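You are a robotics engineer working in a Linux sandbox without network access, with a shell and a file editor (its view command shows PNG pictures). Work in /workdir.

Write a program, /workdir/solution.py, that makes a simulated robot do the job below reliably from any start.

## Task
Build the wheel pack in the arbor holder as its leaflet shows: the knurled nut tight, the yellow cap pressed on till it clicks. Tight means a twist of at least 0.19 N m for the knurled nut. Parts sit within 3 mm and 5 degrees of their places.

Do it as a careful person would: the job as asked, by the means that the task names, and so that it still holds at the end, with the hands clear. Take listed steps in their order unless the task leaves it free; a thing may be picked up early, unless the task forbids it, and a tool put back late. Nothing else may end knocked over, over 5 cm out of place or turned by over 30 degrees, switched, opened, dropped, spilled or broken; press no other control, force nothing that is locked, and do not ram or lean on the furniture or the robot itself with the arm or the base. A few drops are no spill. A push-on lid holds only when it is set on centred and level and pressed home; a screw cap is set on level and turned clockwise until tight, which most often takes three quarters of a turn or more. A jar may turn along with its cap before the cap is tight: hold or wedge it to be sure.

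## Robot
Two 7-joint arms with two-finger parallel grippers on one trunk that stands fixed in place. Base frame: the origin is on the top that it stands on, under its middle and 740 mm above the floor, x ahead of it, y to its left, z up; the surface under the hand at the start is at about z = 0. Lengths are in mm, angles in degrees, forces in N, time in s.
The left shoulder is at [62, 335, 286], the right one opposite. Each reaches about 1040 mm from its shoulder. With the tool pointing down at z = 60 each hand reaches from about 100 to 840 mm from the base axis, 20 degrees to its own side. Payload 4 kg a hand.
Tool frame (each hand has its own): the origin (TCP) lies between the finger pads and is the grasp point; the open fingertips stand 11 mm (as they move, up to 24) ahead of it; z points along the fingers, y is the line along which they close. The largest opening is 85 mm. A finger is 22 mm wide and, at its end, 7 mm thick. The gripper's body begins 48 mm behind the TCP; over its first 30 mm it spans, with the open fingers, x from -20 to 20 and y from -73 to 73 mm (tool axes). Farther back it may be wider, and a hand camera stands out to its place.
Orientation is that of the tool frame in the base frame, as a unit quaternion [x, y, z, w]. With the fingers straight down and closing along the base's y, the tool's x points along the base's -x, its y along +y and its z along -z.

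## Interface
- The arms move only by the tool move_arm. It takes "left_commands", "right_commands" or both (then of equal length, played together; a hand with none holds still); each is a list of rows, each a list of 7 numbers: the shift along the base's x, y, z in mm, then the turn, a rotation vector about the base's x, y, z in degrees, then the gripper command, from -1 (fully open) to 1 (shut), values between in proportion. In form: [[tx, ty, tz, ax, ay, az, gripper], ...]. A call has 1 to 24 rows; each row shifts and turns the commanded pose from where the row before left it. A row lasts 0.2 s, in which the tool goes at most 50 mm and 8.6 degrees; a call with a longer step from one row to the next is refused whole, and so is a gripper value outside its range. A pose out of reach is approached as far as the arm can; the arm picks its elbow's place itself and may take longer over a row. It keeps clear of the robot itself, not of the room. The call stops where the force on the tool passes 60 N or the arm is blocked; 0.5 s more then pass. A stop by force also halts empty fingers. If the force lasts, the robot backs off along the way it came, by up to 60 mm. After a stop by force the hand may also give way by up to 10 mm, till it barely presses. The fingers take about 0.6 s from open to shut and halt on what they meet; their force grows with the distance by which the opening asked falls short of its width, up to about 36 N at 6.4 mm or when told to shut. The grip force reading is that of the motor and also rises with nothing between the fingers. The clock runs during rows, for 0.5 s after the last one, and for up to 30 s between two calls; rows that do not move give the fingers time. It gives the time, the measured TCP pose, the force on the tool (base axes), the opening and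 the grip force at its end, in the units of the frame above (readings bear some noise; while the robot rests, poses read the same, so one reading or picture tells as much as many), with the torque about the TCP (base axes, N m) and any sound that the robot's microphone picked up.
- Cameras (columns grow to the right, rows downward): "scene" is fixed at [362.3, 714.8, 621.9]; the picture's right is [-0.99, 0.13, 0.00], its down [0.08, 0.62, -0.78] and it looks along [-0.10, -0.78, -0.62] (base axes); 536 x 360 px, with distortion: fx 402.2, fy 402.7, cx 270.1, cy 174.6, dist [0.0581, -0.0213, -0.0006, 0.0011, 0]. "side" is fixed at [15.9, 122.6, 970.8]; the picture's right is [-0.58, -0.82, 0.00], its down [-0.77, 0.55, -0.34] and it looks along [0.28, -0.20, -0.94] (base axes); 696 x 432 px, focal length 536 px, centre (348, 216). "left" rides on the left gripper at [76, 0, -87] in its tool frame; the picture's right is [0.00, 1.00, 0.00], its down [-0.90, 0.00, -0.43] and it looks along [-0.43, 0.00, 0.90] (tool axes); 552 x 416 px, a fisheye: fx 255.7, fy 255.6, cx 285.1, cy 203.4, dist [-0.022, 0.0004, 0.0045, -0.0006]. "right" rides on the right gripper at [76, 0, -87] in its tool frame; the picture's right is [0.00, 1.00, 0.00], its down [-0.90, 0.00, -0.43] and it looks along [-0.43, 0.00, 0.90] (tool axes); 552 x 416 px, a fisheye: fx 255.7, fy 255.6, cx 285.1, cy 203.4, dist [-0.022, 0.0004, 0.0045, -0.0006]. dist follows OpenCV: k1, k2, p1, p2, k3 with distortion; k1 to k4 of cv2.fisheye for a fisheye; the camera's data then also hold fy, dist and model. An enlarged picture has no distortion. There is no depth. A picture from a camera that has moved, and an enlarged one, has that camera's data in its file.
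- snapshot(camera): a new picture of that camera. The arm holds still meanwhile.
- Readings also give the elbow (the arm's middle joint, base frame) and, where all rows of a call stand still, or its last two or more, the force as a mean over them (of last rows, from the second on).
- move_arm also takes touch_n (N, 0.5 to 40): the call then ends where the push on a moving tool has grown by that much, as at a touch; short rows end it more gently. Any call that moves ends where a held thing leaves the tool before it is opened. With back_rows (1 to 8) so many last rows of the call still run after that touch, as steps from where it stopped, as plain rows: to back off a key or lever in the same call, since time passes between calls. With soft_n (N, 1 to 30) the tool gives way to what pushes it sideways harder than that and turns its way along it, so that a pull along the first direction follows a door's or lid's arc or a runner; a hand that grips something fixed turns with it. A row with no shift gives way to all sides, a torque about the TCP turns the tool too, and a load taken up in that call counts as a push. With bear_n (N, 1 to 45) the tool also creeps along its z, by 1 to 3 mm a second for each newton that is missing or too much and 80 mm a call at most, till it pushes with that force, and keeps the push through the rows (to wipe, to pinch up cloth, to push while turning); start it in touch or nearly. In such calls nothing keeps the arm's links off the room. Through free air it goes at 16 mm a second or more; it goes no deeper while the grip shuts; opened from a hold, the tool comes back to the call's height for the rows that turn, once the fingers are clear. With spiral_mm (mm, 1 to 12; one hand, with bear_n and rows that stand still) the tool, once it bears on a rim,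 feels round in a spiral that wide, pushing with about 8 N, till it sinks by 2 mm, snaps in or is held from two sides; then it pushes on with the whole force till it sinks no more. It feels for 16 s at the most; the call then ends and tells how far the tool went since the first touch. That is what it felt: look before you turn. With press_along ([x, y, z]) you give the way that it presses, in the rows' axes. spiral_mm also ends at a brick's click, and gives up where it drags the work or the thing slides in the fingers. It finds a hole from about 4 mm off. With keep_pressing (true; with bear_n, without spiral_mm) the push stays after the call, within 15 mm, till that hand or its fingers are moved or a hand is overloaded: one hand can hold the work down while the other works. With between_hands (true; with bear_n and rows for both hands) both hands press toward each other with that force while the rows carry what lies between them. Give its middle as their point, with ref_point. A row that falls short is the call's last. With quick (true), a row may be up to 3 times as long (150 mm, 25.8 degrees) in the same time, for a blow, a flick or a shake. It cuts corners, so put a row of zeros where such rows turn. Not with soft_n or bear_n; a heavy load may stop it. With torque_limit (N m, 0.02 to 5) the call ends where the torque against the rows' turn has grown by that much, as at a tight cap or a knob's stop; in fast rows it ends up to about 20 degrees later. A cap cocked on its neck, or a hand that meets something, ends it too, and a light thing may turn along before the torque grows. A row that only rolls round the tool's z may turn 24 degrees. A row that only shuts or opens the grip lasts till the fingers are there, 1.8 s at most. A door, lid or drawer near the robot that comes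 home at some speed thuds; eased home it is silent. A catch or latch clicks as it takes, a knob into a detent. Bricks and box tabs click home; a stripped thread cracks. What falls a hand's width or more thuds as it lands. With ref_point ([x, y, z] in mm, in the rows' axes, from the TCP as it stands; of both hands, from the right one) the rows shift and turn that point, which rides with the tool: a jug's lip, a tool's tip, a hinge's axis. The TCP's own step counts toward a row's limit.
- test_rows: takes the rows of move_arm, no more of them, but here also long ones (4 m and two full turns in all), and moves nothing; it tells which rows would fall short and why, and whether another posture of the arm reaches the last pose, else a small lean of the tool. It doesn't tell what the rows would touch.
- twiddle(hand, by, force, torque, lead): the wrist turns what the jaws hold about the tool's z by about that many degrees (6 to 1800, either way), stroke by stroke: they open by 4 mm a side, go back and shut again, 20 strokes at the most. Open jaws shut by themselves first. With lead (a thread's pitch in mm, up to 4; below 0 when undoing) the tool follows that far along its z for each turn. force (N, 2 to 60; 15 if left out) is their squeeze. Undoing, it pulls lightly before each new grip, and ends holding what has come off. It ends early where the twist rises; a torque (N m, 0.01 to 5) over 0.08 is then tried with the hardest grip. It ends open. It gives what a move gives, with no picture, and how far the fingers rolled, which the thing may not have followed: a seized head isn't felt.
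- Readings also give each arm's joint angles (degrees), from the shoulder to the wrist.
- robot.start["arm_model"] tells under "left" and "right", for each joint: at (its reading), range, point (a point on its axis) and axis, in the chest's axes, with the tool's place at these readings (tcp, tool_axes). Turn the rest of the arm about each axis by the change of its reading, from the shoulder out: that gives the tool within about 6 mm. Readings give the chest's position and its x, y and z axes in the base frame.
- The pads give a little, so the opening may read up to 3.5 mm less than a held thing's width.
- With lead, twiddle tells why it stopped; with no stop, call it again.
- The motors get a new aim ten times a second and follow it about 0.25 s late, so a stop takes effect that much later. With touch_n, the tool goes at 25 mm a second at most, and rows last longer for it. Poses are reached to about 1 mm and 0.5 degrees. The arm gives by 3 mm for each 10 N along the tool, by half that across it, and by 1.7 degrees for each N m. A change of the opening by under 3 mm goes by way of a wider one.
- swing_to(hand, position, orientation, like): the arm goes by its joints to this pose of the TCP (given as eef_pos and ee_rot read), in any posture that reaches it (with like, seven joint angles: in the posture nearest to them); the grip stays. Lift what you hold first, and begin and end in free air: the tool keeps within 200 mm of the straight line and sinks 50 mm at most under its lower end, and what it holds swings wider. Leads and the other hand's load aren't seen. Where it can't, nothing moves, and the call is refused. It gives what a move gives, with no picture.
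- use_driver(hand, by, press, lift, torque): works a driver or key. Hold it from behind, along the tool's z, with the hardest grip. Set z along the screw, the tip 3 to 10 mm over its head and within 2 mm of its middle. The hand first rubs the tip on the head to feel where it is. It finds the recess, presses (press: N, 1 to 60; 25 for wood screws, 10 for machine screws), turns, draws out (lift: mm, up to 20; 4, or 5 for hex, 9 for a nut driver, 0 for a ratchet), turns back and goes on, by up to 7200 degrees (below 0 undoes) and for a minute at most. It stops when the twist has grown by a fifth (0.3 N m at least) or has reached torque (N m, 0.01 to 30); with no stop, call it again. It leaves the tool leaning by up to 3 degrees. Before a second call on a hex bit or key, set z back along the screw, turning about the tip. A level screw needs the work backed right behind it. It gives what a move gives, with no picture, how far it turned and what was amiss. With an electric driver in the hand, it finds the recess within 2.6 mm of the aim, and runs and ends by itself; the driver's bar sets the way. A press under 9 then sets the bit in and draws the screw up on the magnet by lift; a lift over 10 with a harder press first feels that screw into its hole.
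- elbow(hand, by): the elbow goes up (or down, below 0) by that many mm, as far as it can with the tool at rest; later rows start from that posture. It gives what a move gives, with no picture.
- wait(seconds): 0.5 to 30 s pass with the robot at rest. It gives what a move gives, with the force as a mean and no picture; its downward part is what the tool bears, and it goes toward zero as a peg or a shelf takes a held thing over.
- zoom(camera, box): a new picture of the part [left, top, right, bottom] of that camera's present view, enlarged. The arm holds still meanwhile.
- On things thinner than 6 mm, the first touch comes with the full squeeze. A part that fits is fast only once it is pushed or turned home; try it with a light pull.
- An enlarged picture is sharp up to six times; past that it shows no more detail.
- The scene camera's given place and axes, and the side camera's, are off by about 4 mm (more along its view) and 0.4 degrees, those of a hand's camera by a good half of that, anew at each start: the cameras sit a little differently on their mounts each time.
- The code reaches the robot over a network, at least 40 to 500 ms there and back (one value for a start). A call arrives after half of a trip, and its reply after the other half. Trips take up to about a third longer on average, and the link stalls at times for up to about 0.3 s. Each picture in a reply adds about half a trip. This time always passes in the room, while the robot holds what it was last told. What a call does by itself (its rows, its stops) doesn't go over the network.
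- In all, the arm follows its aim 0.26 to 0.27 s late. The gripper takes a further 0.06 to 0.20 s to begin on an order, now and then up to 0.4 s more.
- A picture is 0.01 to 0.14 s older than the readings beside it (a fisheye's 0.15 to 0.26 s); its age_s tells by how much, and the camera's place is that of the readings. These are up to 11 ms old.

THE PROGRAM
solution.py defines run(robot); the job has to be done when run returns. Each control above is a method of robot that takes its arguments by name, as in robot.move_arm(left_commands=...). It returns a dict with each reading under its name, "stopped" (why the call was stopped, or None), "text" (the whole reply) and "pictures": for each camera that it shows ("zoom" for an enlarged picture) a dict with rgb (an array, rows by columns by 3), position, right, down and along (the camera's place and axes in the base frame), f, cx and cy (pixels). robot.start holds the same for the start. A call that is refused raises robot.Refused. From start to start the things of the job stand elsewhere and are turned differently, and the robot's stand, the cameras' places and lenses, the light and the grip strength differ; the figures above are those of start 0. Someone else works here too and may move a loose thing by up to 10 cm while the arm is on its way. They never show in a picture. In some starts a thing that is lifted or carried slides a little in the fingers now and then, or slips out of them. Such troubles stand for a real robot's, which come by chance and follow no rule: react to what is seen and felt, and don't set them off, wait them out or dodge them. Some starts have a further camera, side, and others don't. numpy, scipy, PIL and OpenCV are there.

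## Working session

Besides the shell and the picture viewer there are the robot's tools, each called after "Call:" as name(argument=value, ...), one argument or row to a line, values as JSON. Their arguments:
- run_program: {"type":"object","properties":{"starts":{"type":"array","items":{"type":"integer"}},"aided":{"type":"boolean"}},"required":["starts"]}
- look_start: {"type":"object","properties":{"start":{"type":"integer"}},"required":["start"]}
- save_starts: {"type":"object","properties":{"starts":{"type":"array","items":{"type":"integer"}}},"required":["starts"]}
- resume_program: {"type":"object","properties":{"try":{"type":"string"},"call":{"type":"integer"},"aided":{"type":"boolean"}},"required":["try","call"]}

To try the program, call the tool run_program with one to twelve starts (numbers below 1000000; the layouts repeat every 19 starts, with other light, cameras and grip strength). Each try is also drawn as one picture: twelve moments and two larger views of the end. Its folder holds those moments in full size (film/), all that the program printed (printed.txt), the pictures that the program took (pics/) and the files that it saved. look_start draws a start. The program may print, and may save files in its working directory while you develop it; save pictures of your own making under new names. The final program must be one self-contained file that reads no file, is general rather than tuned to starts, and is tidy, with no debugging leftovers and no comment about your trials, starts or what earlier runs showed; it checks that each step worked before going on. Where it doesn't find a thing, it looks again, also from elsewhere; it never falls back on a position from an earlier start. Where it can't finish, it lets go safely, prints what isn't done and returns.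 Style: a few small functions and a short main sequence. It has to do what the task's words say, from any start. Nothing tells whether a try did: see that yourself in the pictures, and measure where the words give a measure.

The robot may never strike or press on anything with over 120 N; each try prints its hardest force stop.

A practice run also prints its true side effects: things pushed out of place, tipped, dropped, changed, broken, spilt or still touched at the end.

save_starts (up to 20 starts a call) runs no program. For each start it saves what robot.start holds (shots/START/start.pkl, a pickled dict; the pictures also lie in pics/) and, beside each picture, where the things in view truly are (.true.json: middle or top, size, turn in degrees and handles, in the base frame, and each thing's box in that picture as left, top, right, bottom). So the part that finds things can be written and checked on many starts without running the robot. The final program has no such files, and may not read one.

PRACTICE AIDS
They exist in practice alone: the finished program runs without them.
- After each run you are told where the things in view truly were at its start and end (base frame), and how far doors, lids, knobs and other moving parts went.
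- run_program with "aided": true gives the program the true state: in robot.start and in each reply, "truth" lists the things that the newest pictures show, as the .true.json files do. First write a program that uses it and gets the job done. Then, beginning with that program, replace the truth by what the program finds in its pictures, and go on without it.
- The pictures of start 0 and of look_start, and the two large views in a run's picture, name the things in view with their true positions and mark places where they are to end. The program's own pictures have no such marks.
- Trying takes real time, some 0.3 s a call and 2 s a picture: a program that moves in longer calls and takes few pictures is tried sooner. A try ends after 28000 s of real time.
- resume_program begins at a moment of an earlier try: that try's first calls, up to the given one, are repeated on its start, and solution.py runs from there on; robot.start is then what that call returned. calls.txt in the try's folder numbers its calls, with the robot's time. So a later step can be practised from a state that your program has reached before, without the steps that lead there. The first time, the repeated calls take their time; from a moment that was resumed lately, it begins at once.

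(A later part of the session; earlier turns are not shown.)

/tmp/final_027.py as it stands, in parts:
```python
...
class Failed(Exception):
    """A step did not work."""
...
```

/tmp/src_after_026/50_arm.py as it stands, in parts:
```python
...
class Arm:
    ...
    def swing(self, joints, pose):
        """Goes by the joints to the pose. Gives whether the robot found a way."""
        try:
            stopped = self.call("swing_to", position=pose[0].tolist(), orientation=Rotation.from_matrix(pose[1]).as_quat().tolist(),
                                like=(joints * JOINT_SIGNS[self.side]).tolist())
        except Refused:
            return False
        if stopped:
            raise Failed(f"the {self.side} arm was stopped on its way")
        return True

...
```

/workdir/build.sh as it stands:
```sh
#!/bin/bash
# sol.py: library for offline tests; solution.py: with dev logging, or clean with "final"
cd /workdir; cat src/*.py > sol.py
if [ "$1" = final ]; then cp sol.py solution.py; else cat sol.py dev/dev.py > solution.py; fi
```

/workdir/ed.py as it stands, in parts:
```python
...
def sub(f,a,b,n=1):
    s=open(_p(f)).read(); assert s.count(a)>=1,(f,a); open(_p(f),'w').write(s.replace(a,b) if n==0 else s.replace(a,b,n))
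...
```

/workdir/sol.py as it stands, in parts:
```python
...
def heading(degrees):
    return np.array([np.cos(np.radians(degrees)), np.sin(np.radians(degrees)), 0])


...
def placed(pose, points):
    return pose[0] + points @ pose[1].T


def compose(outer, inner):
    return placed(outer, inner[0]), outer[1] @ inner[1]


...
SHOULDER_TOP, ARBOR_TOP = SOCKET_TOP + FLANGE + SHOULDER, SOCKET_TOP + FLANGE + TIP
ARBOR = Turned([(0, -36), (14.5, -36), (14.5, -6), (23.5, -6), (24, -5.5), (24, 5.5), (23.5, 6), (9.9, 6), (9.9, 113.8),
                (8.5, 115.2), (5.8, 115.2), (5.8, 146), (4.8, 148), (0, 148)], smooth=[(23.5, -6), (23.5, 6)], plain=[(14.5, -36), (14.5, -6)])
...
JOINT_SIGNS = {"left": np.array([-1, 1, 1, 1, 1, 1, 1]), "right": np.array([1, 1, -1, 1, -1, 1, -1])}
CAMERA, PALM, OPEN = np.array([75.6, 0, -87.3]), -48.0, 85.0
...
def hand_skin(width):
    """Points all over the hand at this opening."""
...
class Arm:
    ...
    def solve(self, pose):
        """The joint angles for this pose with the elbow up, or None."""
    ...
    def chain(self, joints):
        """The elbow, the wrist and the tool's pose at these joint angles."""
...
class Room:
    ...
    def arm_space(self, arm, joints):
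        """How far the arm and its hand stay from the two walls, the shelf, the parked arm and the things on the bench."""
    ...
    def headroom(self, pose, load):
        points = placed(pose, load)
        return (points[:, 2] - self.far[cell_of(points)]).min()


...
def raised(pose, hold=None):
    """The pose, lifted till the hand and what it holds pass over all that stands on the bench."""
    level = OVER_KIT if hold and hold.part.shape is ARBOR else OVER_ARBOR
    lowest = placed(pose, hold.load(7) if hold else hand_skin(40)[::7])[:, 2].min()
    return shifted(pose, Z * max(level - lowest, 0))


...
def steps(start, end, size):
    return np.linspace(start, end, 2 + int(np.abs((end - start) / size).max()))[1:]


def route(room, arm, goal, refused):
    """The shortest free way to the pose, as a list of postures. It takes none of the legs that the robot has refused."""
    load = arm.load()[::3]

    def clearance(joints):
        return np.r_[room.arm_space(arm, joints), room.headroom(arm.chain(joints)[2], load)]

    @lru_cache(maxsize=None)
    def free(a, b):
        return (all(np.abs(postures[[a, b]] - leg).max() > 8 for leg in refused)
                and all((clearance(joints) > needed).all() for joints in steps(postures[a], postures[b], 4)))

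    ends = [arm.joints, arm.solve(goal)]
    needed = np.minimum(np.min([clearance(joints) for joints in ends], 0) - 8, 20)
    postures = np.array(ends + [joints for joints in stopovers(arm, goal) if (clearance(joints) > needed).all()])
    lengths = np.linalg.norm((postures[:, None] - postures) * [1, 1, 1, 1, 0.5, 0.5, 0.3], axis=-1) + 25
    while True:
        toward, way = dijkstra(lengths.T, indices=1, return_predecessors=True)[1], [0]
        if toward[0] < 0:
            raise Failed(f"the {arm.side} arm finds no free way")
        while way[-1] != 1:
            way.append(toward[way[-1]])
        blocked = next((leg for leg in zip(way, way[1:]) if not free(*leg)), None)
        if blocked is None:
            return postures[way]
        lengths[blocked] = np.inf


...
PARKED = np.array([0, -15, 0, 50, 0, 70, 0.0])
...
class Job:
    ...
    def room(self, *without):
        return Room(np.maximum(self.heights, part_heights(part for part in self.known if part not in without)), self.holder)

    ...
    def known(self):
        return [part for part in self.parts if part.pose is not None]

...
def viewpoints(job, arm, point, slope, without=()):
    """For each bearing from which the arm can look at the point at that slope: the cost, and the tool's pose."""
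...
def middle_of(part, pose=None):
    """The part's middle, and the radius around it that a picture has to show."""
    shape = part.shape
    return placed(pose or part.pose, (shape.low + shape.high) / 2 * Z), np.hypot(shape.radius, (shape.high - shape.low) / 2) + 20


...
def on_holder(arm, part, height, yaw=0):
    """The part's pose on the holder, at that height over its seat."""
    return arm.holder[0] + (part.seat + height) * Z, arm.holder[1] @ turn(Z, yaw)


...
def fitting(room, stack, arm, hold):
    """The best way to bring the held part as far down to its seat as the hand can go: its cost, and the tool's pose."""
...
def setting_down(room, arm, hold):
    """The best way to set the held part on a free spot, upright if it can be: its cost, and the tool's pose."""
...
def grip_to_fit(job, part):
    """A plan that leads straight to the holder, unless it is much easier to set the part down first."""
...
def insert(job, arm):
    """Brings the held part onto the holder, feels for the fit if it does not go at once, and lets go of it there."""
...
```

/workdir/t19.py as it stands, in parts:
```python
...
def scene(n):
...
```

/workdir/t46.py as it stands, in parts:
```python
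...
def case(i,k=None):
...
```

```bash
cd /workdir && cp runs/final_027.py solution.py && ls runs/028_start139/pics | tail -12 && python3 - <<'EOF'
from PIL import Image
import glob
fs=sorted(f for f in glob.glob('/workdir/runs/028_start139/pics/*.png') if 'zoom' not in f)[-4:]
print(fs)
ims=[Image.open(f).convert('RGB') for f in fs]
W=Image.new('RGB',(1400,900))
for k,im in enumerate(ims): W.paste(im,(700*(k%2),450*(k//2)))
W.save('/tmp/a.png')
EOF
```

```text
185_scene.json
185_scene.png
186_side.json
186_side.png
187_left.json
187_left.png
188_right.json
188_right.png
['/workdir/runs/028_start139/pics/185_scene.png', '/workdir/runs/028_start139/pics/186_side.png', '/workdir/runs/028_start139/pics/187_left.png', '/workdir/runs/028_start139/pics/188_right.png']
```

View /tmp/a.png

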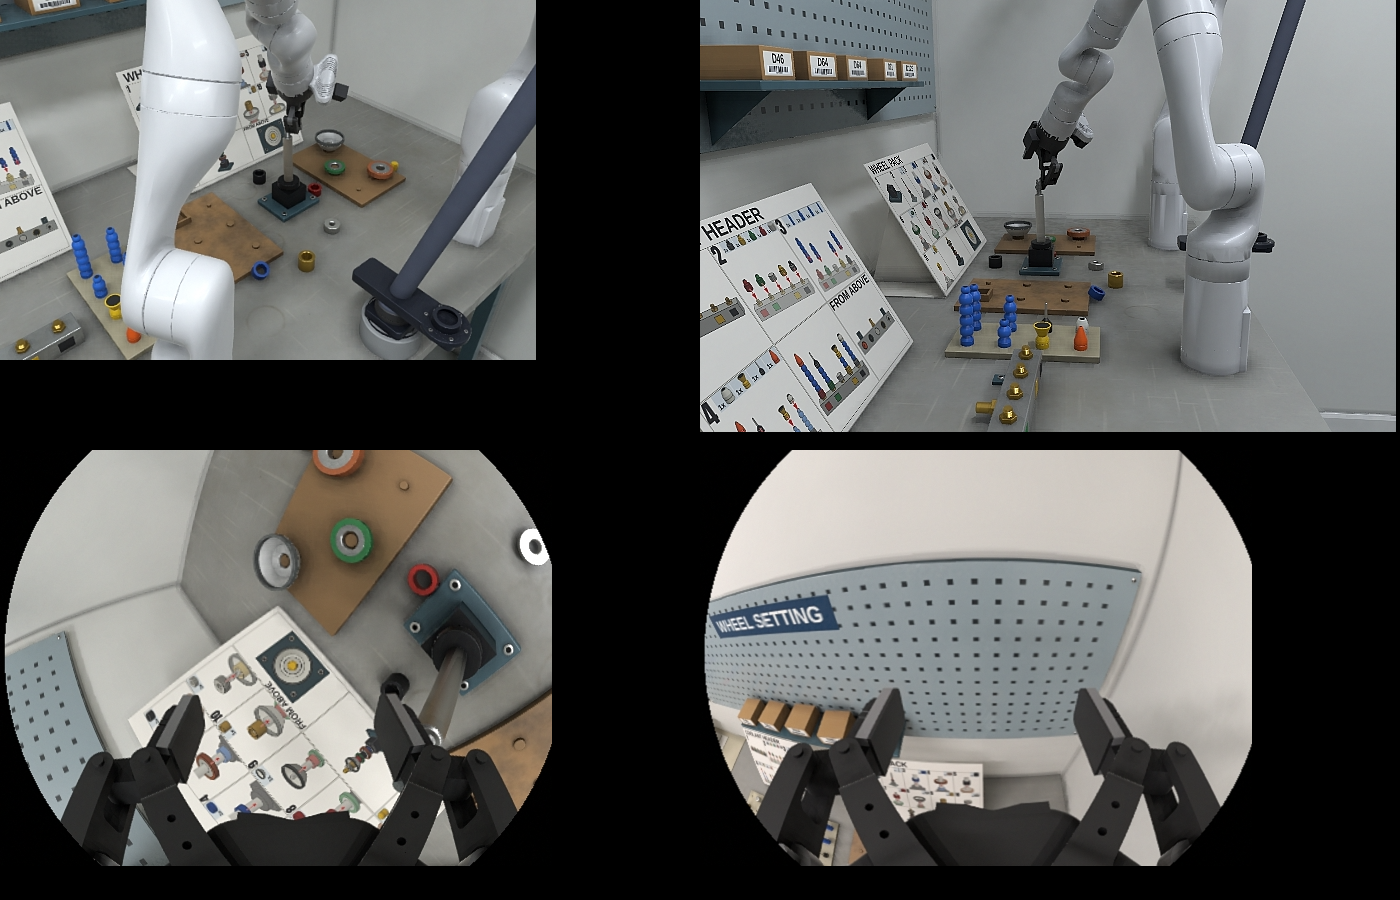

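```bash
cd /workdir && python3 - <<'EOF'
from ed import *
f='src/60_plan.py'
sub(f,'''    """The shortest free way to the pose, as a list of postures. It takes none of the legs that the robot has refused."""
    load = arm.load()[::3]

    def clearance(joints):
        return np.r_[room.arm_space(arm, joints), room.headroom(arm.chain(joints)[2], load)]
''','''    """The shortest free way to the pose, as a list of postures. It takes none of the legs that the robot has refused.

    It also keeps over the height of the pack, unless it begins or ends lower, since a part may stand where none is known.
    """
    load = arm.load()[::3]

    def clearance(joints):
        pose = arm.chain(joints)[2]
        return np.r_[room.arm_space(arm, joints), room.headroom(pose, load), placed(pose, load)[:, 2].min() - ARBOR_TOP]
''')
EOF
cat src/*.py > sol.py
cat > t57.py <<'EOF'
# routes between typical poses: floor rule vs none. t57.py layouts
from t19 import *
import sol,importlib.util
spec=importlib.util.spec_from_file_location('old','/workdir/runs/final_027.py'); old=importlib.util.module_from_spec(spec); sys.modules['old']=old; spec.loader.exec_module(old)
def setj(arm,q):
    c,a=arm.chain(q)[2]; arm.reading=dict(arm.reading); s=arm.side
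    arm.reading[s+'_joint angles']=q*JOINT_SIGNS[s]; arm.reading[s+'_eef_pos']=c; arm.reading[s+'_ee_rot']=Rotation.from_matrix(a).as_quat()
S=[]
def lowest(arm,way):
    load=arm.load()[::3]
    return min(placed(arm.chain(q)[2],load)[:,2].min() for a,b in zip(way,way[1:]) for q in steps(a,b,2))
def trip(tag,room,arm,goal):
    r=[]
    for m in (old,sol):
        try: w=m.route(room,arm,goal,[]); r.append((len(w),lowest(arm,w)))
        except m.Failed: r.append((0,0))
    S.append(r)
    if r[1][0]==0 or abs(r[0][1]-r[1][1])>1: print('  ',tag,arm.side,arm.hold and arm.hold.part.name,np.round(r),flush=True)
    setj(arm,arm.solve(goal))
def views(job,arm,point,slope,without,tag):
    found=viewpoints(job,arm,point,slope,without)
    pair=min(product(found,found),key=lambda ab: found[ab[0]][0]+found[ab[1]][0]+4*(heading(ab[0]-ab[1])[0]+0.6)**2)
    for b in sorted(pair,key=lambda b: np.abs(arm.solve(found[b][1])-arm.joints).max()): trip(tag,job.room(),arm,found[b][1])
def handle(job,p):
    for k in range(4):
        pl=grip_to_fit(job,p)
        if pl is None: print('   no plan',p.name); return
        arm=pl.arm
        if job.arms[0] is not arm: trip('park',job.room(),job.arms[0],job.arms[0].chain(PARKED)[2]); job.arms.reverse()
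        arm.opening=OPEN; views(job,arm,middle_of(p)[0],36 if p.shape is ARBOR else 28,[p],'inspect '+p.name)
        arm.opening=pl.opening; trip('hover '+p.name,job.room(),arm,raised(pl.hover)); p.tried.append(pl)
        arm.hold=pl.hold; p.pose=None; setj(arm,arm.solve(raised(pl.pose,pl.hold)))
        low=(fitting(job.room(*job.stack),job.stack,arm,pl.hold) if pl.direct else setting_down(job.room(),arm,pl.hold))[1]
        trip('carry',job.room(),arm,raised(low,pl.hold)); arm.hold=None; setj(arm,arm.solve(raised(low))); arm.opening=OPEN
        if pl.direct: views(job,arm,middle_of(p,on_holder(arm,p,0))[0],38,job.stack,'seat '+p.name); return
        p.pose=compose(low,pl.hold.pose)
if __name__=='__main__':
  import t46
  for n in eval(sys.argv[2]):
    if sys.argv[1]=='drop': rng,_,job,p,_,_=t46.case(n,0); parts=[p]
    else: job=scene(n); parts=job.parts
    for a in job.arms: setj(a,PARKED)
    print(n,flush=True)
    for p in parts: handle(job,p); p.pose=on_holder(job.arms[0],p,0); p.fitted=True
  S=np.array(S); print(len(S),'trips; none old/new',(S[:,:,0]==0).sum(0),'mean legs',S[:,:,0].mean(0)-1)
EOF
python3 - <<'EOF'
import sys; sys.path.insert(0,'/workdir')
from t19 import *
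job=scene(25); a=job.arms[0]; q=np.array([61.3,22.3,5.2,114.2,33.6,0.9,54.8])*JOINT_SIGNS['left']; pose=a.chain(q)[2]; P=placed(pose,hand_skin(OPEN)); print(pose[0],P[P[:,2].argmin()])
EOF
(timeout 560 python3 t57.py lay 'range(19,33)' > /tmp/a.txt 2>&1 & timeout 560 python3 t57.py drop 'range(0,50)' > /tmp/b.txt 2>&1; wait); cat /tmp/a.txt | tr '\n' '~' | sed 's/~ \[/ [/g' | tr '~' '\n' | grep -v '^[0-9]*$'; echo; cat /tmp/b.txt | tr '\n' '~' | sed 's/~ \[/ [/g' | tr '~' '\n'| grep -v '^[0-9]*$'
```

```text
[ 387.8 -156.   220.9] [ 363.  -138.2  178.9]
   carry left arbor [[  2.  88.] [  4. 143.]]
   inspect arbor left None [[  3. 213.] [  3. 238.]]
   seat blue spacer left None [[  2. 217.] [  3. 235.]]
   carry right red spacer [[  2. 210.] [  3. 229.]]
   seat red spacer right None [[  2. 218.] [  3. 241.]]
   hover wide wheel left None [[  2. 222.] [  3. 243.]]
   hover wide wheel left None [[  2. 224.] [  3. 241.]]
   hover yellow cap left None [[  2. 223.] [  3. 242.]]
   inspect yellow cap left None [[  2. 224.] [  3. 246.]]
   carry left yellow cap [[  3. 201.] [  3. 237.]]
   seat yellow cap left None [[  2. 192.] [  3. 242.]]
   carry left brass bush [[  3. 196.] [  3. 234.]]
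   seat brass bush left None [[  2. 206.] [  3. 228.]]
   hover wide wheel left None [[  2. 221.] [  3. 243.]]
   carry right black spacer [[  2. 216.] [  3. 233.]]
   seat black spacer right None [[  2. 217.] [  3. 240.]]
   carry left arbor [[  2. 142.] [  3. 150.]]
   carry left arbor [[  3.  85.] [  4. 150.]]
   seat arbor left None [[  2. 173.] [  3. 248.]]
   carry left blue spacer [[  2. 219.] [  3. 239.]]
   hover wide wheel left None [[  2. 221.] [  3. 243.]]
   hover red spacer right None [[  2. 209.] [  3. 231.]]
   inspect yellow cap left None [[  2. 217.] [  3. 229.]]
   carry left arbor [[  2. 134.] [  3. 142.]]
   carry left blue spacer [[  2. 223.] [  3. 240.]]
   hover wide wheel left None [[  2. 223.] [  3. 243.]]
   hover wide wheel left None [[  2. 221.] [  3. 243.]]
   hover wide wheel left None [[  2. 220.] [  3. 242.]]
   hover arbor left None [[  2. 224.] [  3. 241.]]
   carry right blue spacer [[  3. 219.] [  3. 227.]]
   no plan yellow cap
   hover blue spacer right None [[  2. 221.] [  3. 238.]]
   hover wide wheel left None [[  2. 221.] [  3. 242.]]
   carry right red spacer [[  3. 221.] [  3. 229.]]
   seat red spacer right None [[  2. 203.] [  3. 242.]]
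   carry left arbor [[  2.  80.] [  3. 150.]]
   seat arbor left None [[  2. 199.] [  3. 239.]]
   hover wide wheel left None [[  2. 220.] [  3. 243.]]
   carry left yellow cap [[  2. 225.] [  3. 240.]]
   carry left yellow cap [[  3. 217.] [  3. 232.]]
909 trips; none old/new [0 0] mean legs [1.1 1.1]

   carry left arbor [[  2. 102.] [  3. 150.]]
   carry left arbor [[  2. 133.] [  3. 150.]]
   seat arbor left None [[  2. 206.] [  3. 228.]]
   carry left arbor [[  2. 122.] [  3. 149.]]
   carry right arbor [[  2.  96.] [  3. 150.]]
   carry left arbor [[  2.  91.] [  3. 150.]]
   carry right arbor [[  3. 103.] [  4. 150.]]
   carry right arbor [[  2. 130.] [  3. 144.]]
   carry left arbor [[  2. 122.] [  3. 145.]]
   seat arbor left None [[  2. 209.] [  3. 229.]]
   carry right arbor [[  2. 138.] [  3. 147.]]
   carry right arbor [[  2.  87.] [  3. 150.]]
   seat arbor right None [[  2. 209.] [  3. 229.]]
   carry left arbor [[  2.  75.] [  3. 150.]]
   seat arbor left None [[  2. 220.] [  3. 242.]]
   carry left arbor [[  3. 106.] [  3. 150.]]
   seat arbor left None [[  2. 219.] [  3. 246.]]
   carry left arbor [[  2. 138.] [  3. 150.]]
   carry left arbor [[  2.  60.] [  3. 150.]]
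   seat arbor left None [[  2. 212.] [  3. 233.]]
   carry left arbor [[  2.  85.] [  3. 150.]]
   seat arbor left None [[  2. 225.] [  3. 240.]]
   carry left arbor [[  3. 135.] [  3. 150.]]
   seat arbor left None [[  2. 210.] [  3. 231.]]
   carry left arbor [[  2.  81.] [  3. 150.]]
   carry left arbor [[  3. 104.] [  3. 150.]]
   seat arbor left None [[  2. 217.] [  3. 249.]]
   carry right arbor [[  2. 141.] [  3. 150.]]
   carry left arbor [[  2. 139.] [  3. 150.]]
   carry left arbor [[  4. 118.] [  3. 150.]]
   hover arbor left None [[  2. 223.] [  3. 239.]]
   carry right arbor [[  2. 113.] [  3. 148.]]
   seat arbor right None [[  2. 208.] [  3. 227.]]
   carry right arbor [[  3.  73.] [  3. 150.]]
   carry left arbor [[  4.  73.] [  3. 145.]]
   inspect arbor left None [[  3. 213.] [  3. 238.]]
   carry left arbor [[  2. 103.] [  3. 143.]]
   carry left arbor [[  2. 135.] [  3. 150.]]
   seat arbor left None [[  2. 202.] [  3. 242.]]
   carry right arbor [[  2.  97.] [  3. 150.]]
   seat arbor right None [[  2. 198.] [  3. 239.]]
   carry left arbor [[  3.  80.] [  3. 150.]]
   seat arbor left None [[  2. 208.] [  3. 229.]]
   carry left arbor [[  2. 103.] [  3. 147.]]
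   carry left arbor [[  2. 131.] [  3. 150.]]
   seat arbor left None [[  2. 213.] [  3. 235.]]
   hover arbor right None [[  2. 216.] [  3. 239.]]
   hover arbor right None [[  2. 209.] [  3. 233.]]
   carry right arbor [[  2.  76.] [  3. 150.]]
   carry left arbor [[  2. 133.] [  3. 149.]]
   seat arbor left None [[  2. 223.] [  3. 245.]]
   carry left arbor [[  2. 120.] [  3. 142.]]
   hover arbor left None [[  2. 214.] [  3. 240.]]
   carry left arbor [[  2.  82.] [  3. 150.]]
   carry right arbor [[  3. 139.] [  4. 150.]]
   carry right arbor [[  2.  56.] [  3. 150.]]
   seat arbor right None [[  2. 196.] [  3. 229.]]
   hover arbor right None [[  2. 223.] [  3. 238.]]
   carry right arbor [[  2. 138.] [  3. 148.]]
   carry left arbor [[  2.  78.] [  3. 150.]]
   seat arbor left None [[  2. 194.] [  3. 227.]]
   hover arbor left None [[  2. 226.] [  3. 238.]]
   carry left arbor [[  3.  96.] [  4. 150.]]
   carry left arbor [[  2.  85.] [  3. 150.]]
   carry left arbor [[  3.  65.] [  3. 150.]]
   carry left arbor [[  2. 127.] [  3. 150.]]
   carry left arbor [[  2.  97.] [  3. 150.]]
   seat arbor left None [[  2. 202.] [  3. 227.]]
   carry left arbor [[  3.  88.] [  3. 150.]]
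   seat arbor left None [[  2. 199.] [  3. 239.]]
   carry right arbor [[  3.  72.] [  4. 150.]]
   seat arbor right None [[  2. 193.] [  3. 228.]]
   carry left arbor [[  2. 136.] [  3. 147.]]
   seat arbor left None [[  2. 202.] [  3. 227.]]
   carry right arbor [[  2. 124.] [  3. 147.]]
   seat arbor right None [[  2. 218.] [  3. 249.]]
   carry left arbor [[  2. 129.] [  3. 149.]]
   seat arbor left None [[  2. 213.] [  3. 235.]]
   carry left arbor [[  2. 128.] [  3. 143.]]
366 trips; none old/new [0 0] mean legs [1.2 1.3]
```

```bash
cd /workdir; cat > solution.py <<'EOF'
def run(robot):
    print(robot.start["text"])
    robot.snapshot(camera="scene")
    robot.snapshot(camera="right")
    raise SystemExit("probe only")
EOF
```

```text
(no output)
```

Call:
resume_program(
  try="027_start133",
  call=379,
)

```text
start 133: the program crashed; ended at 808 s after 2 calls; force stops 0; side effects: none; picture: runs/029_start133/film.png
truly, at the start (base frame, mm): wheel arbor middle [287.0, 215.0, 23.0], turned 0.0 degrees; blue spacer middle [214.0, 163.0, 15.0], turned -7.0 degrees; wide grinding wheel middle [204.0, -175.0, 30.0], turned -93.0 degrees; black spacer middle [166.0, 47.0, 12.0], turned 24.0 degrees; narrow grinding wheel middle [287.0, -109.0, 28.0], turned -93.0 degrees; red spacer middle [244.0, 339.0, 16.0], turned -75.0 degrees; cup grinding wheel middle [364.0, -177.0, 38.0], turned -93.0 degrees; brass bush middle [148.0, 200.0, 14.0], turned 144.0 degrees; knurled nut middle [417.0, 78.0, 8.0], turned -128.0 degrees; thread cap middle [225.0, -254.0, 9.0], turned -115.0 degrees; wheel carton middle [628.0, 85.0, 440.0], turned -94.0 degrees; wheel carton middle [624.0, 218.0, 440.0], turned -86.0 degrees; wheel pack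 leaflet middle [579.0, 40.0, 133.0], turned -90.0 degrees; wheel board middle [285.0, -144.0, 15.0], turned -93.0 degrees; spacer board middle [336.0, 245.0, 13.0], turned -92.0 degrees; long hose middle [390.0, 415.0, 51.0], turned -90.0 degrees
truly, at the end (base frame, mm): wheel arbor middle [315.0, 40.0, 114.0], turned -1.0 degrees; blue spacer middle [315.0, 40.0, 72.0], turned 3.0 degrees; wide grinding wheel middle [315.0, 40.0, 85.0], turned -60.0 degrees; black spacer middle [315.0, 40.0, 103.0], turned 36.0 degrees; narrow grinding wheel middle [315.0, 40.0, 119.0], turned -63.0 degrees; red spacer middle [253.0, 155.0, 16.0], turned 170.0 degrees; cup grinding wheel middle [364.0, -177.0, 38.0], turned -93.0 degrees; brass bush middle [148.0, 200.0, 14.0], turned 144.0 degrees; knurled nut middle [417.0, 78.0, 8.0], turned -128.0 degrees; thread cap middle [225.0, -254.0, 9.0], turned -115.0 degrees; spacer board middle [336.0, 245.0, 13.0], turned -92.0 degrees; medium hose middle [330.0, 415.0, 42.0], turned -90.0 degrees; long hose middle [390.0, 415.0, 51.0], turned -90.0 degrees; wheel carton middle [624.0, 218.0, 440.0], turned -86.0 degrees; needle nozzle middle [270.0, 415.0, 37.0], turned -90.0 degrees; wheel pack leaflet middle [579.0, 40.0, 133.0], turned -90.0 degrees
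t: 808.1
left_eef_pos: [430.3, 330.1, 869.5]
left_ee_rot: [0.795, 0.0, 0.607, 0.001]
left_force: [0.5, 0.0, -0.3]
left_ft_torque: [0.03, 0.01, -0.02]
left_grip_width: 85.2
left_gripper_force: 0.0
left_joint angles: [1.1, -14.8, 0.8, 49.5, 0.3, 70.6, -0.1]
left_elbow: [-45.3, 338.5, 693.5]
right_eef_pos: [324.2, 184.4, 274.6]
right_ee_rot: [0.479, 0.821, 0.054, -0.307]
right_force: [-0.1, 0.9, -0.6]
right_ft_torque: [-0.02, 0.0, 0.0]
right_grip_width: 0.1
right_gripper_force: 32.3
right_joint angles: [42.7, 39.0, -3.1, 67.6, -35.1, 79.1, 82.9]
right_elbow: [255.8, -153.1, 609.3]
chest position: [0.1, 0.1, 285.7]
chest axes: [[1.0, 0.0, 0.0], [0.0, 1.0, 0.0], [0.0, 0.0, 1.0]]
stopped (right hand): the held thing left the tool; the commanded pose is now the measured one
probe only
```

```bash
cd /workdir && ./build.sh final
```

```text
(no output)
```

```bash
cd /workdir && python3 - <<'EOF'
from ed import *
sub('src/50_arm.py','''raise Failed(f"the {self.side} arm was stopped on its way")''','''raise Failed(f"a swing was {stopped}")''')
EOF
./build.sh final; diff runs/final_027.py solution.py; cp solution.py runs/final_030.py
```

```text
929c929
<             raise Failed(f"the {self.side} arm was stopped on its way")
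---
>             raise Failed(f"a swing was {stopped}")
1044c1044,1047
<     """The shortest free way to the pose, as a list of postures. It takes none of the legs that the robot has refused."""
---
>     """The shortest free way to the pose, as a list of postures. It takes none of the legs that the robot has refused.
> 
>     It also keeps over the height of the pack, unless it begins or ends lower, since a part may stand where none is known.
>     """
1048c1051,1052
<         return np.r_[room.arm_space(arm, joints), room.headroom(arm.chain(joints)[2], load)]
---
>         pose = arm.chain(joints)[2]
>         return np.r_[room.arm_space(arm, joints), room.headroom(pose, load), placed(pose, load)[:, 2].min() - ARBOR_TOP]
```

Call:
run_program(
  starts=[143,144,145,146,147,148,149,150,151,158],
)

```text
start 143: the program ran to its end; ended at 1626 s after 715 calls; force stops 0; side effects: none; picture: runs/030_start143/film.png
truly, at the start (base frame, mm): wheel arbor middle [240.0, 72.0, 92.0], turned -43.0 degrees; blue spacer middle [308.0, 25.0, 15.0], turned 171.0 degrees; wide grinding wheel middle [240.0, -135.0, 30.0], turned -90.0 degrees; black spacer middle [366.0, 247.0, 24.0], turned 176.0 degrees; narrow grinding wheel middle [320.0, -65.0, 28.0], turned -90.0 degrees; red spacer middle [395.0, 175.0, 21.0], turned -2.0 degrees; cup grinding wheel middle [400.0, -130.0, 38.0], turned -90.0 degrees; brass bush middle [322.0, 153.0, 23.0], turned -111.0 degrees; knurled nut middle [208.0, 382.0, 8.0], turned -2.0 degrees; thread cap middle [260.0, -201.0, 9.0], turned -27.0 degrees; wheel carton middle [624.0, 267.0, 440.0], turned -86.0 degrees; wheel carton middle [628.0, 135.0, 440.0], turned -94.0 degrees; wheel carton middle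 [632.0, 400.0, 440.0], turned -90.0 degrees; wheel board middle [320.0, -100.0, 15.0], turned -90.0 degrees; wheel pack leaflet middle [572.0, 103.0, 133.0], turned -88.0 degrees; spacer board middle [325.0, 244.0, 13.0], turned -92.0 degrees
truly, at the end (base frame, mm): wheel arbor middle [315.0, 90.0, 114.0], turned -2.0 degrees; blue spacer middle [315.0, 90.0, 72.0], turned 133.0 degrees; wide grinding wheel middle [315.0, 90.0, 85.0], turned -62.0 degrees; black spacer middle [315.0, 90.0, 103.0], turned 109.0 degrees; narrow grinding wheel middle [315.0, 90.0, 119.0], turned 0.0 degrees; red spacer middle [315.0, 90.0, 132.0], turned -3.0 degrees; cup grinding wheel middle [315.0, 90.0, 155.0], turned -35.0 degrees; brass bush middle [315.0, 90.0, 161.0], turned -132.0 degrees; knurled nut middle [315.0, 90.0, 184.0], turned -52.0 degrees; thread cap middle [315.0, 90.0, 204.0], turned -44.0 degrees
The narrow wheel slipped.
The narrow wheel slipped.
The red spacer has moved.
The red spacer is not where it was seen.
The wheel pack is built.

start 144: the program ran to its end; ended at 1605 s after 669 calls; force stops 0; side effects: none; picture: runs/030_start144/film.png
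truly, at the start (base frame, mm): wheel arbor middle [531.0, 399.0, 17.0], turned -156.0 degrees; blue spacer middle [479.0, 154.0, 16.0], turned -76.0 degrees; wide grinding wheel middle [186.0, -230.0, 30.0], turned -112.0 degrees; black spacer middle [304.0, -46.0, 18.0], turned -159.0 degrees; narrow grinding wheel middle [286.0, -195.0, 28.0], turned -112.0 degrees; red spacer middle [490.0, 22.0, 9.0], turned -133.0 degrees; cup grinding wheel middle [336.0, -285.0, 38.0], turned -112.0 degrees; brass bush middle [423.0, -70.0, 20.0], turned -44.0 degrees; knurled nut middle [416.0, 53.0, 15.0], turned -33.0 degrees; thread cap middle [422.0, -3.0, 9.0], turned 16.0 degrees; wheel pack leaflet middle [628.0, -9.0, 133.0], turned -89.0 degrees; spacer board middle [348.0, 180.0, 13.0], turned -90.0 degrees; wheel carton middle [674.0, 168.0, 440.0], turned -86.0 degrees; wheel carton middle [678.0, 35.0, 440.0], turned -94.0 degrees; medium hose middle [380.0, 366.0, 42.0], turned -90.0 degrees; wheel carton middle [682.0, 300.0, 440.0], turned -90.0 degrees
truly, at the end (base frame, mm): wheel arbor middle [365.0, -10.0, 114.0], turned 88.0 degrees; blue spacer middle [365.0, -10.0, 72.0], turned -138.0 degrees; wide grinding wheel middle [365.0, -10.0, 85.0], turned -86.0 degrees; black spacer middle [365.0, -10.0, 103.0], turned -86.0 degrees; narrow grinding wheel middle [365.0, -10.0, 119.0], turned -108.0 degrees; red spacer middle [365.0, -10.0, 132.0], turned -157.0 degrees; cup grinding wheel middle [365.0, -10.0, 155.0], turned -97.0 degrees; brass bush middle [365.0, -10.0, 161.0], turned 17.0 degrees; knurled nut middle [365.0, -10.0, 184.0], turned -101.0 degrees; thread cap middle [365.0, -10.0, 204.0], turned 7.0 degrees
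The arbor needs another grip.
The black spacer slipped.
The wheel pack is built.

start 145: the program ran to its end; ended at 1620 s after 695 calls; force stops 0; side effects: none; picture: runs/030_start145/film.png
truly, at the start (base frame, mm): wheel arbor middle [190.0, 137.0, 92.0], turned -145.0 degrees; blue spacer middle [353.0, 241.0, 20.0], turned -179.0 degrees; wide grinding wheel middle [220.0, -275.0, 30.0], turned -79.0 degrees; black spacer middle [413.0, 83.0, 12.0], turned 171.0 degrees; narrow grinding wheel middle [286.0, -192.0, 28.0], turned -79.0 degrees; red spacer middle [343.0, 69.0, 15.0], turned -7.0 degrees; cup grinding wheel middle [377.0, -241.0, 38.0], turned -79.0 degrees; brass bush middle [200.0, -30.0, 14.0], turned -97.0 degrees; knurled nut middle [527.0, 272.0, 8.0], turned -99.0 degrees; thread cap middle [473.0, -74.0, 9.0], turned 34.0 degrees; wheel carton middle [678.0, 35.0, 440.0], turned -94.0 degrees; wheel carton middle [674.0, 168.0, 440.0], turned -86.0 degrees; spacer board middle [370.0, 180.0, 13.0], turned -90.0 degrees; wheel pack leaflet middle [619.0, 20.0, 133.0], turned -93.0 degrees; wheel board middle [293.0, -226.0, 15.0], turned -79.0 degrees; wheel carton middle [682.0, 300.0, 440.0], turned -90.0 degrees
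truly, at the end (base frame, mm): wheel arbor middle [365.0, -10.0, 114.0], turned 179.0 degrees; blue spacer middle [365.0, -10.0, 72.0], turned 169.0 degrees; wide grinding wheel middle [365.0, -10.0, 85.0], turned -62.0 degrees; black spacer middle [365.0, -10.0, 103.0], turned 162.0 degrees; narrow grinding wheel middle [365.0, -10.0, 119.0], turned -91.0 degrees; red spacer middle [365.0, -10.0, 132.0], turned 103.0 degrees; cup grinding wheel middle [365.0, -10.0, 155.0], turned -58.0 degrees; brass bush middle [365.0, -10.0, 161.0], turned -140.0 degrees; knurled nut middle [365.0, -10.0, 184.0], turned 170.0 degrees; thread cap middle [365.0, -10.0, 204.0], turned 43.0 degrees
The knurled nut slipped.
The wheel pack is built.

start 146: the program ran to its end; ended at 1674 s after 636 calls; force stops 0; side effects: none; picture: runs/030_start146/film.png
truly, at the start (base frame, mm): wheel arbor middle [544.0, 250.0, 17.0], turned 94.0 degrees; blue spacer middle [202.0, 5.0, 8.0], turned -170.0 degrees; wide grinding wheel middle [240.0, -252.0, 30.0], turned -100.0 degrees; black spacer middle [228.0, -78.0, 12.0], turned 48.0 degrees; narrow grinding wheel middle [332.0, -198.0, 28.0], turned -100.0 degrees; red spacer middle [176.0, 256.0, 21.0], turned -63.0 degrees; cup grinding wheel middle [399.0, -276.0, 38.0], turned -100.0 degrees; brass bush middle [305.0, 63.0, 19.0], turned -103.0 degrees; knurled nut middle [401.0, 55.0, 8.0], turned 12.0 degrees; thread cap middle [169.0, -111.0, 11.0], turned 93.0 degrees; wheel carton middle [628.0, 35.0, 440.0], turned -94.0 degrees; wheel carton middle [624.0, 168.0, 440.0], turned -86.0 degrees; wheel carton middle [632.0, 300.0, 440.0], turned -90.0 degrees; wheel pack leaflet middle [581.0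, -21.0, 133.0], turned -90.0 degrees; wheel board middle [325.0, -232.0, 15.0], turned -100.0 degrees; wheel carton middle [628.0, 433.0, 440.0], turned -92.0 degrees
truly, at the end (base frame, mm): wheel arbor middle [315.0, -10.0, 114.0], turned 178.0 degrees; blue spacer middle [315.0, -10.0, 72.0], turned -136.0 degrees; wide grinding wheel middle [315.0, -10.0, 85.0], turned -81.0 degrees; black spacer middle [315.0, -10.0, 103.0], turned 47.0 degrees; narrow grinding wheel middle [315.0, -10.0, 119.0], turned -61.0 degrees; red spacer middle [315.0, -10.0, 132.0], turned -63.0 degrees; cup grinding wheel middle [315.0, -10.0, 155.0], turned -90.0 degrees; brass bush middle [315.0, -10.0, 161.0], turned -71.0 degrees; knurled nut middle [315.0, -10.0, 184.0], turned 34.0 degrees; thread cap middle [315.0, -10.0, 204.0], turned -29.0 degrees
The arbor needs another grip.
The yellow cap needs another grip.
The wheel pack is built.

start 147: the program ran to its end; ended at 1402 s after 589 calls; force stops 0; side effects: none; picture: runs/030_start147/film.png
truly, at the start (base frame, mm): wheel arbor middle [233.0, 16.0, 92.0], turned 42.0 degrees; blue spacer middle [351.0, 285.0, 15.0], turned 18.0 degrees; wide grinding wheel middle [189.0, -258.0, 30.0], turned -97.0 degrees; black spacer middle [383.0, 1.0, 12.0], turned -152.0 degrees; narrow grinding wheel middle [277.0, -198.0, 28.0], turned -97.0 degrees; red spacer middle [211.0, -73.0, 9.0], turned 117.0 degrees; cup grinding wheel middle [349.0, -272.0, 38.0], turned -97.0 degrees; brass bush middle [397.0, 69.0, 14.0], turned 49.0 degrees; knurled nut middle [142.0, -53.0, 8.0], turned 24.0 degrees; thread cap middle [319.0, -51.0, 21.0], turned -30.0 degrees; wheel carton middle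 [628.0, 35.0, 440.0], turned -94.0 degrees; wheel carton middle [624.0, 168.0, 440.0], turned -86.0 degrees; wheel pack leaflet middle [579.0, -10.0, 133.0], turned -90.0 degrees; wheel board middle [273.0, -232.0, 15.0], turned -97.0 degrees; wheel carton middle [632.0, 300.0, 440.0], turned -90.0 degrees
truly, at the end (base frame, mm): wheel arbor middle [315.0, -10.0, 114.0], turned 88.0 degrees; blue spacer middle [315.0, -10.0, 72.0], turned -54.0 degrees; wide grinding wheel middle [315.0, -10.0, 85.0], turned -70.0 degrees; black spacer middle [315.0, -10.0, 103.0], turned -177.0 degrees; narrow grinding wheel middle [315.0, -10.0, 119.0], turned -41.0 degrees; red spacer middle [315.0, -10.0, 132.0], turned 153.0 degrees; cup grinding wheel middle [315.0, -10.0, 155.0], turned -96.0 degrees; brass bush middle [315.0, -10.0, 161.0], turned 41.0 degrees; knurled nut middle [315.0, -10.0, 184.0], turned 62.0 degrees; thread cap middle [315.0, -10.0, 204.0], turned -5.0 degrees
The wheel pack is built.

start 148: the program ran to its end; ended at 1577 s after 600 calls; force stops 0; side effects: none; picture: runs/030_start148/film.png
truly, at the start (base frame, mm): wheel arbor middle [415.0, 254.0, 104.0], turned 102.0 degrees; blue spacer middle [295.0, 271.0, 14.0], turned -34.0 degrees; wide grinding wheel middle [187.0, -243.0, 30.0], turned -93.0 degrees; black spacer middle [300.0, -1.0, 12.0], turned 56.0 degrees; narrow grinding wheel middle [271.0, -177.0, 28.0], turned -93.0 degrees; red spacer middle [428.0, 20.0, 9.0], turned 88.0 degrees; cup grinding wheel middle [347.0, -246.0, 38.0], turned -93.0 degrees; brass bush middle [417.0, 95.0, 19.0], turned -13.0 degrees; knurled nut middle [201.0, 95.0, 8.0], turned -150.0 degrees; thread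 cap middle [429.0, -22.0, 9.0], turned 23.0 degrees; wheel carton middle [678.0, 35.0, 440.0], turned -94.0 degrees; wheel carton middle [674.0, 167.0, 440.0], turned -86.0 degrees; wheel pack leaflet middle [629.0, -10.0, 133.0], turned -90.0 degrees; wheel carton middle [682.0, 300.0, 440.0], turned -90.0 degrees; wheel board middle [269.0, -212.0, 15.0], turned -93.0 degrees; spacer board middle [383.0, 190.0, 13.0], turned -83.0 degrees
truly, at the end (base frame, mm): wheel arbor middle [365.0, -10.0, 114.0], turned 88.0 degrees; blue spacer middle [365.0, -10.0, 72.0], turned -120.0 degrees; wide grinding wheel middle [365.0, -10.0, 85.0], turned -69.0 degrees; black spacer middle [365.0, -10.0, 103.0], turned 90.0 degrees; narrow grinding wheel middle [365.0, -10.0, 119.0], turned -89.0 degrees; red spacer middle [365.0, -10.0, 132.0], turned 84.0 degrees; cup grinding wheel middle [365.0, -10.0, 155.0], turned -106.0 degrees; brass bush middle [365.0, -10.0, 161.0], turned -40.0 degrees; knurled nut middle [365.0, -10.0, 184.0], turned 172.0 degrees; thread cap middle [365.0, -10.0, 204.0], turned 62.0 degrees
The wheel pack is built.

start 149: the program ran to its end; ended at 1465 s after 580 calls; force stops 0; side effects: none; picture: runs/030_start149/film.png
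truly, at the start (base frame, mm): wheel arbor middle [307.0, 222.0, 104.0], turned 128.0 degrees; blue spacer middle [439.0, 147.0, 8.0], turned -1.0 degrees; wide grinding wheel middle [213.0, -121.0, 30.0], turned -107.0 degrees; black spacer middle [246.0, 163.0, 15.0], turned 11.0 degrees; narrow grinding wheel middle [310.0, -77.0, 28.0], turned -107.0 degrees; red spacer middle [347.0, 142.0, 21.0], turned 87.0 degrees; cup grinding wheel middle [368.0, -163.0, 38.0], turned -107.0 degrees; brass bush middle [524.0, 385.0, 14.0], turned -7.0 degrees; knurled nut middle [363.0, 41.0, 20.0], turned 87.0 degrees; thread cap middle [189.0, 158.0, 9.0], turned 30.0 degrees; wheel carton middle [678.0, 135.0, 440.0], turned -94.0 degrees; wheel carton middle [674.0, 268.0, 440.0], turned -86.0 degrees; wheel pack leaflet middle [603.0, 33.0, 133.0], turned -84.0 degrees; wheel carton middle [682.0, 400.0, 440.0], turned -90.0 degrees; wheel board middle [300.0, -111.0, 15.0], turned -107.0 degrees; spacer board middle [332.0, 285.0, 13.0], turned -84.0 degrees
truly, at the end (base frame, mm): wheel arbor middle [365.0, 90.0, 114.0], turned 178.0 degrees; blue spacer middle [365.0, 90.0, 72.0], turned 43.0 degrees; wide grinding wheel middle [365.0, 90.0, 85.0], turned -78.0 degrees; black spacer middle [365.0, 90.0, 103.0], turned -20.0 degrees; narrow grinding wheel middle [365.0, 90.0, 119.0], turned -118.0 degrees; red spacer middle [365.0, 90.0, 132.0], turned 88.0 degrees; cup grinding wheel middle [365.0, 90.0, 155.0], turned -97.0 degrees; brass bush middle [365.0, 90.0, 161.0], turned -57.0 degrees; knurled nut middle [365.0, 90.0, 184.0], turned 54.0 degrees; thread cap middle [365.0, 90.0, 204.0], turned 20.0 degrees
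The wheel pack is built.

start 150: the program ran to its end; ended at 1369 s after 602 calls; force stops 0; side effects: none; picture: runs/030_start150/film.png
truly, at the start (base frame, mm): wheel arbor middle [469.0, 102.0, 92.0], turned 128.0 degrees; blue spacer middle [274.0, 255.0, 20.0], turned -80.0 degrees; wide grinding wheel middle [292.0, -187.0, 30.0], turned -83.0 degrees; black spacer middle [362.0, 139.0, 24.0], turned -33.0 degrees; narrow grinding wheel middle [364.0, -108.0, 28.0], turned -83.0 degrees; red spacer middle [264.0, 383.0, 9.0], turned 4.0 degrees; cup grinding wheel middle [451.0, -164.0, 38.0], turned -83.0 degrees; brass bush middle [345.0, 328.0, 26.0], turned 179.0 degrees; knurled nut middle [240.0, 26.0, 8.0], turned -101.0 degrees; thread cap middle [199.0, -151.0, 9.0], turned -157.0 degrees; wheel pack leaflet middle [629.0, 90.0, 133.0], turned -90.0 degrees; wheel carton middle [678.0, 135.0, 440.0], turned -94.0 degrees; spacer board middle [382.0, 273.0, 13.0], turned -91.0 degrees; wheel carton middle [674.0, 268.0, 440.0], turned -86.0 degrees; wheel board middle [368.0, -143.0, 15.0], turned -83.0 degrees; wheel carton middle [682.0, 400.0, 440.0], turned -90.0 degrees
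truly, at the end (base frame, mm): wheel arbor middle [365.0, 90.0, 114.0], turned 89.0 degrees; blue spacer middle [365.0, 90.0, 72.0], turned -105.0 degrees; wide grinding wheel middle [365.0, 90.0, 85.0], turned -61.0 degrees; black spacer middle [365.0, 90.0, 103.0], turned -48.0 degrees; narrow grinding wheel middle [365.0, 90.0, 119.0], turned -97.0 degrees; red spacer middle [365.0, 90.0, 132.0], turned -16.0 degrees; cup grinding wheel middle [365.0, 90.0, 155.0], turned -62.0 degrees; brass bush middle [365.0, 90.0, 161.0], turned 178.0 degrees; knurled nut middle [365.0, 90.0, 184.0], turned -98.0 degrees; thread cap middle [365.0, 90.0, 204.0], turned -152.0 degrees
The knurled nut slipped.
The wheel pack is built.

start 151: the program ran to its end; ended at 1307 s after 552 calls; force stops 0; side effects: none; picture: runs/030_start151/film.png
truly, at the start (base frame, mm): wheel arbor middle [532.0, 261.0, 92.0], turned 178.0 degrees; blue spacer middle [214.0, 0.0, 8.0], turned -120.0 degrees; wide grinding wheel middle [302.0, -250.0, 30.0], turned -88.0 degrees; black spacer middle [507.0, 131.0, 19.0], turned 14.0 degrees; narrow grinding wheel middle [380.0, -177.0, 28.0], turned -88.0 degrees; red spacer middle [260.0, 302.0, 9.0], turned -23.0 degrees; cup grinding wheel middle [462.0, -239.0, 38.0], turned -88.0 degrees; brass bush middle [203.0, 75.0, 14.0], turned 28.0 degrees; knurled nut middle [329.0, -72.0, 17.0], turned 139.0 degrees; thread cap middle [201.0, -273.0, 9.0], turned -170.0 degrees; wheel carton middle [678.0, 35.0, 440.0], turned -94.0 degrees; wheel carton middle [674.0, 167.0, 440.0], turned -86.0 degrees; wheel pack leaflet middle [629.0, -10.0, 133.0], turned -90.0 degrees; wheel board middle [381.0, -212.0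, 15.0], turned -88.0 degrees; spacer board middle [370.0, 180.0, 13.0], turned -90.0 degrees; long hose middle [440.0, 365.0, 51.0], turned -90.0 degrees
truly, at the end (base frame, mm): wheel arbor middle [365.0, -10.0, 114.0], turned 178.0 degrees; blue spacer middle [365.0, -10.0, 72.0], turned -127.0 degrees; wide grinding wheel middle [365.0, -10.0, 85.0], turned -73.0 degrees; black spacer middle [365.0, -10.0, 103.0], turned -28.0 degrees; narrow grinding wheel middle [365.0, -10.0, 119.0], turned -42.0 degrees; red spacer middle [365.0, -10.0, 132.0], turned -61.0 degrees; cup grinding wheel middle [365.0, -10.0, 155.0], turned -47.0 degrees; brass bush middle [365.0, -10.0, 161.0], turned 11.0 degrees; knurled nut middle [365.0, -10.0, 184.0], turned 168.0 degrees; thread cap middle [365.0, -10.0, 204.0], turned 170.0 degrees
The wheel pack is built.

start 158: the program ran to its end; ended at 1522 s after 590 calls; force stops 0; side effects: none; picture: runs/030_start158/film.png
truly, at the start (base frame, mm): wheel arbor middle [352.0, 288.0, 23.0], turned 0.0 degrees; blue spacer middle [238.0, 79.0, 14.0], turned 134.0 degrees; wide grinding wheel middle [290.0, -335.0, 30.0], turned -90.0 degrees; black spacer middle [473.0, -115.0, 12.0], turned -9.0 degrees; narrow grinding wheel middle [370.0, -265.0, 28.0], turned -90.0 degrees; red spacer middle [353.0, -181.0, 9.0], turned -126.0 degrees; cup grinding wheel middle [450.0, -330.0, 38.0], turned -90.0 degrees; brass bush middle [199.0, -3.0, 14.0], turned 140.0 degrees; knurled nut middle [241.0, -119.0, 8.0], turned -63.0 degrees; thread cap middle [296.0, -401.0, 9.0], turned 124.0 degrees; wheel carton middle [674.0, 68.0, 440.0], turned -86.0 degrees; wheel carton middle [678.0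, -65.0, 440.0], turned -94.0 degrees; wheel carton middle [682.0, 200.0, 440.0], turned -90.0 degrees; wheel board middle [370.0, -300.0, 15.0], turned -90.0 degrees; wheel pack leaflet middle [629.0, -110.0, 133.0], turned -90.0 degrees; spacer board middle [376.0, 86.0, 13.0], turned -91.0 degrees
truly, at the end (base frame, mm): wheel arbor middle [365.0, -110.0, 114.0], turned 88.0 degrees; blue spacer middle [365.0, -110.0, 72.0], turned -152.0 degrees; wide grinding wheel middle [365.0, -110.0, 85.0], turned -92.0 degrees; black spacer middle [365.0, -110.0, 103.0], turned -12.0 degrees; narrow grinding wheel middle [365.0, -110.0, 119.0], turned -75.0 degrees; red spacer middle [365.0, -110.0, 132.0], turned -75.0 degrees; cup grinding wheel middle [365.0, -110.0, 155.0], turned -90.0 degrees; brass bush middle [365.0, -110.0, 161.0], turned 106.0 degrees; knurled nut middle [365.0, -110.0, 184.0], turned -46.0 degrees; thread cap middle [365.0, -110.0, 204.0], turned 115.0 degrees
The arbor needs another grip.
The wheel pack is built.
```

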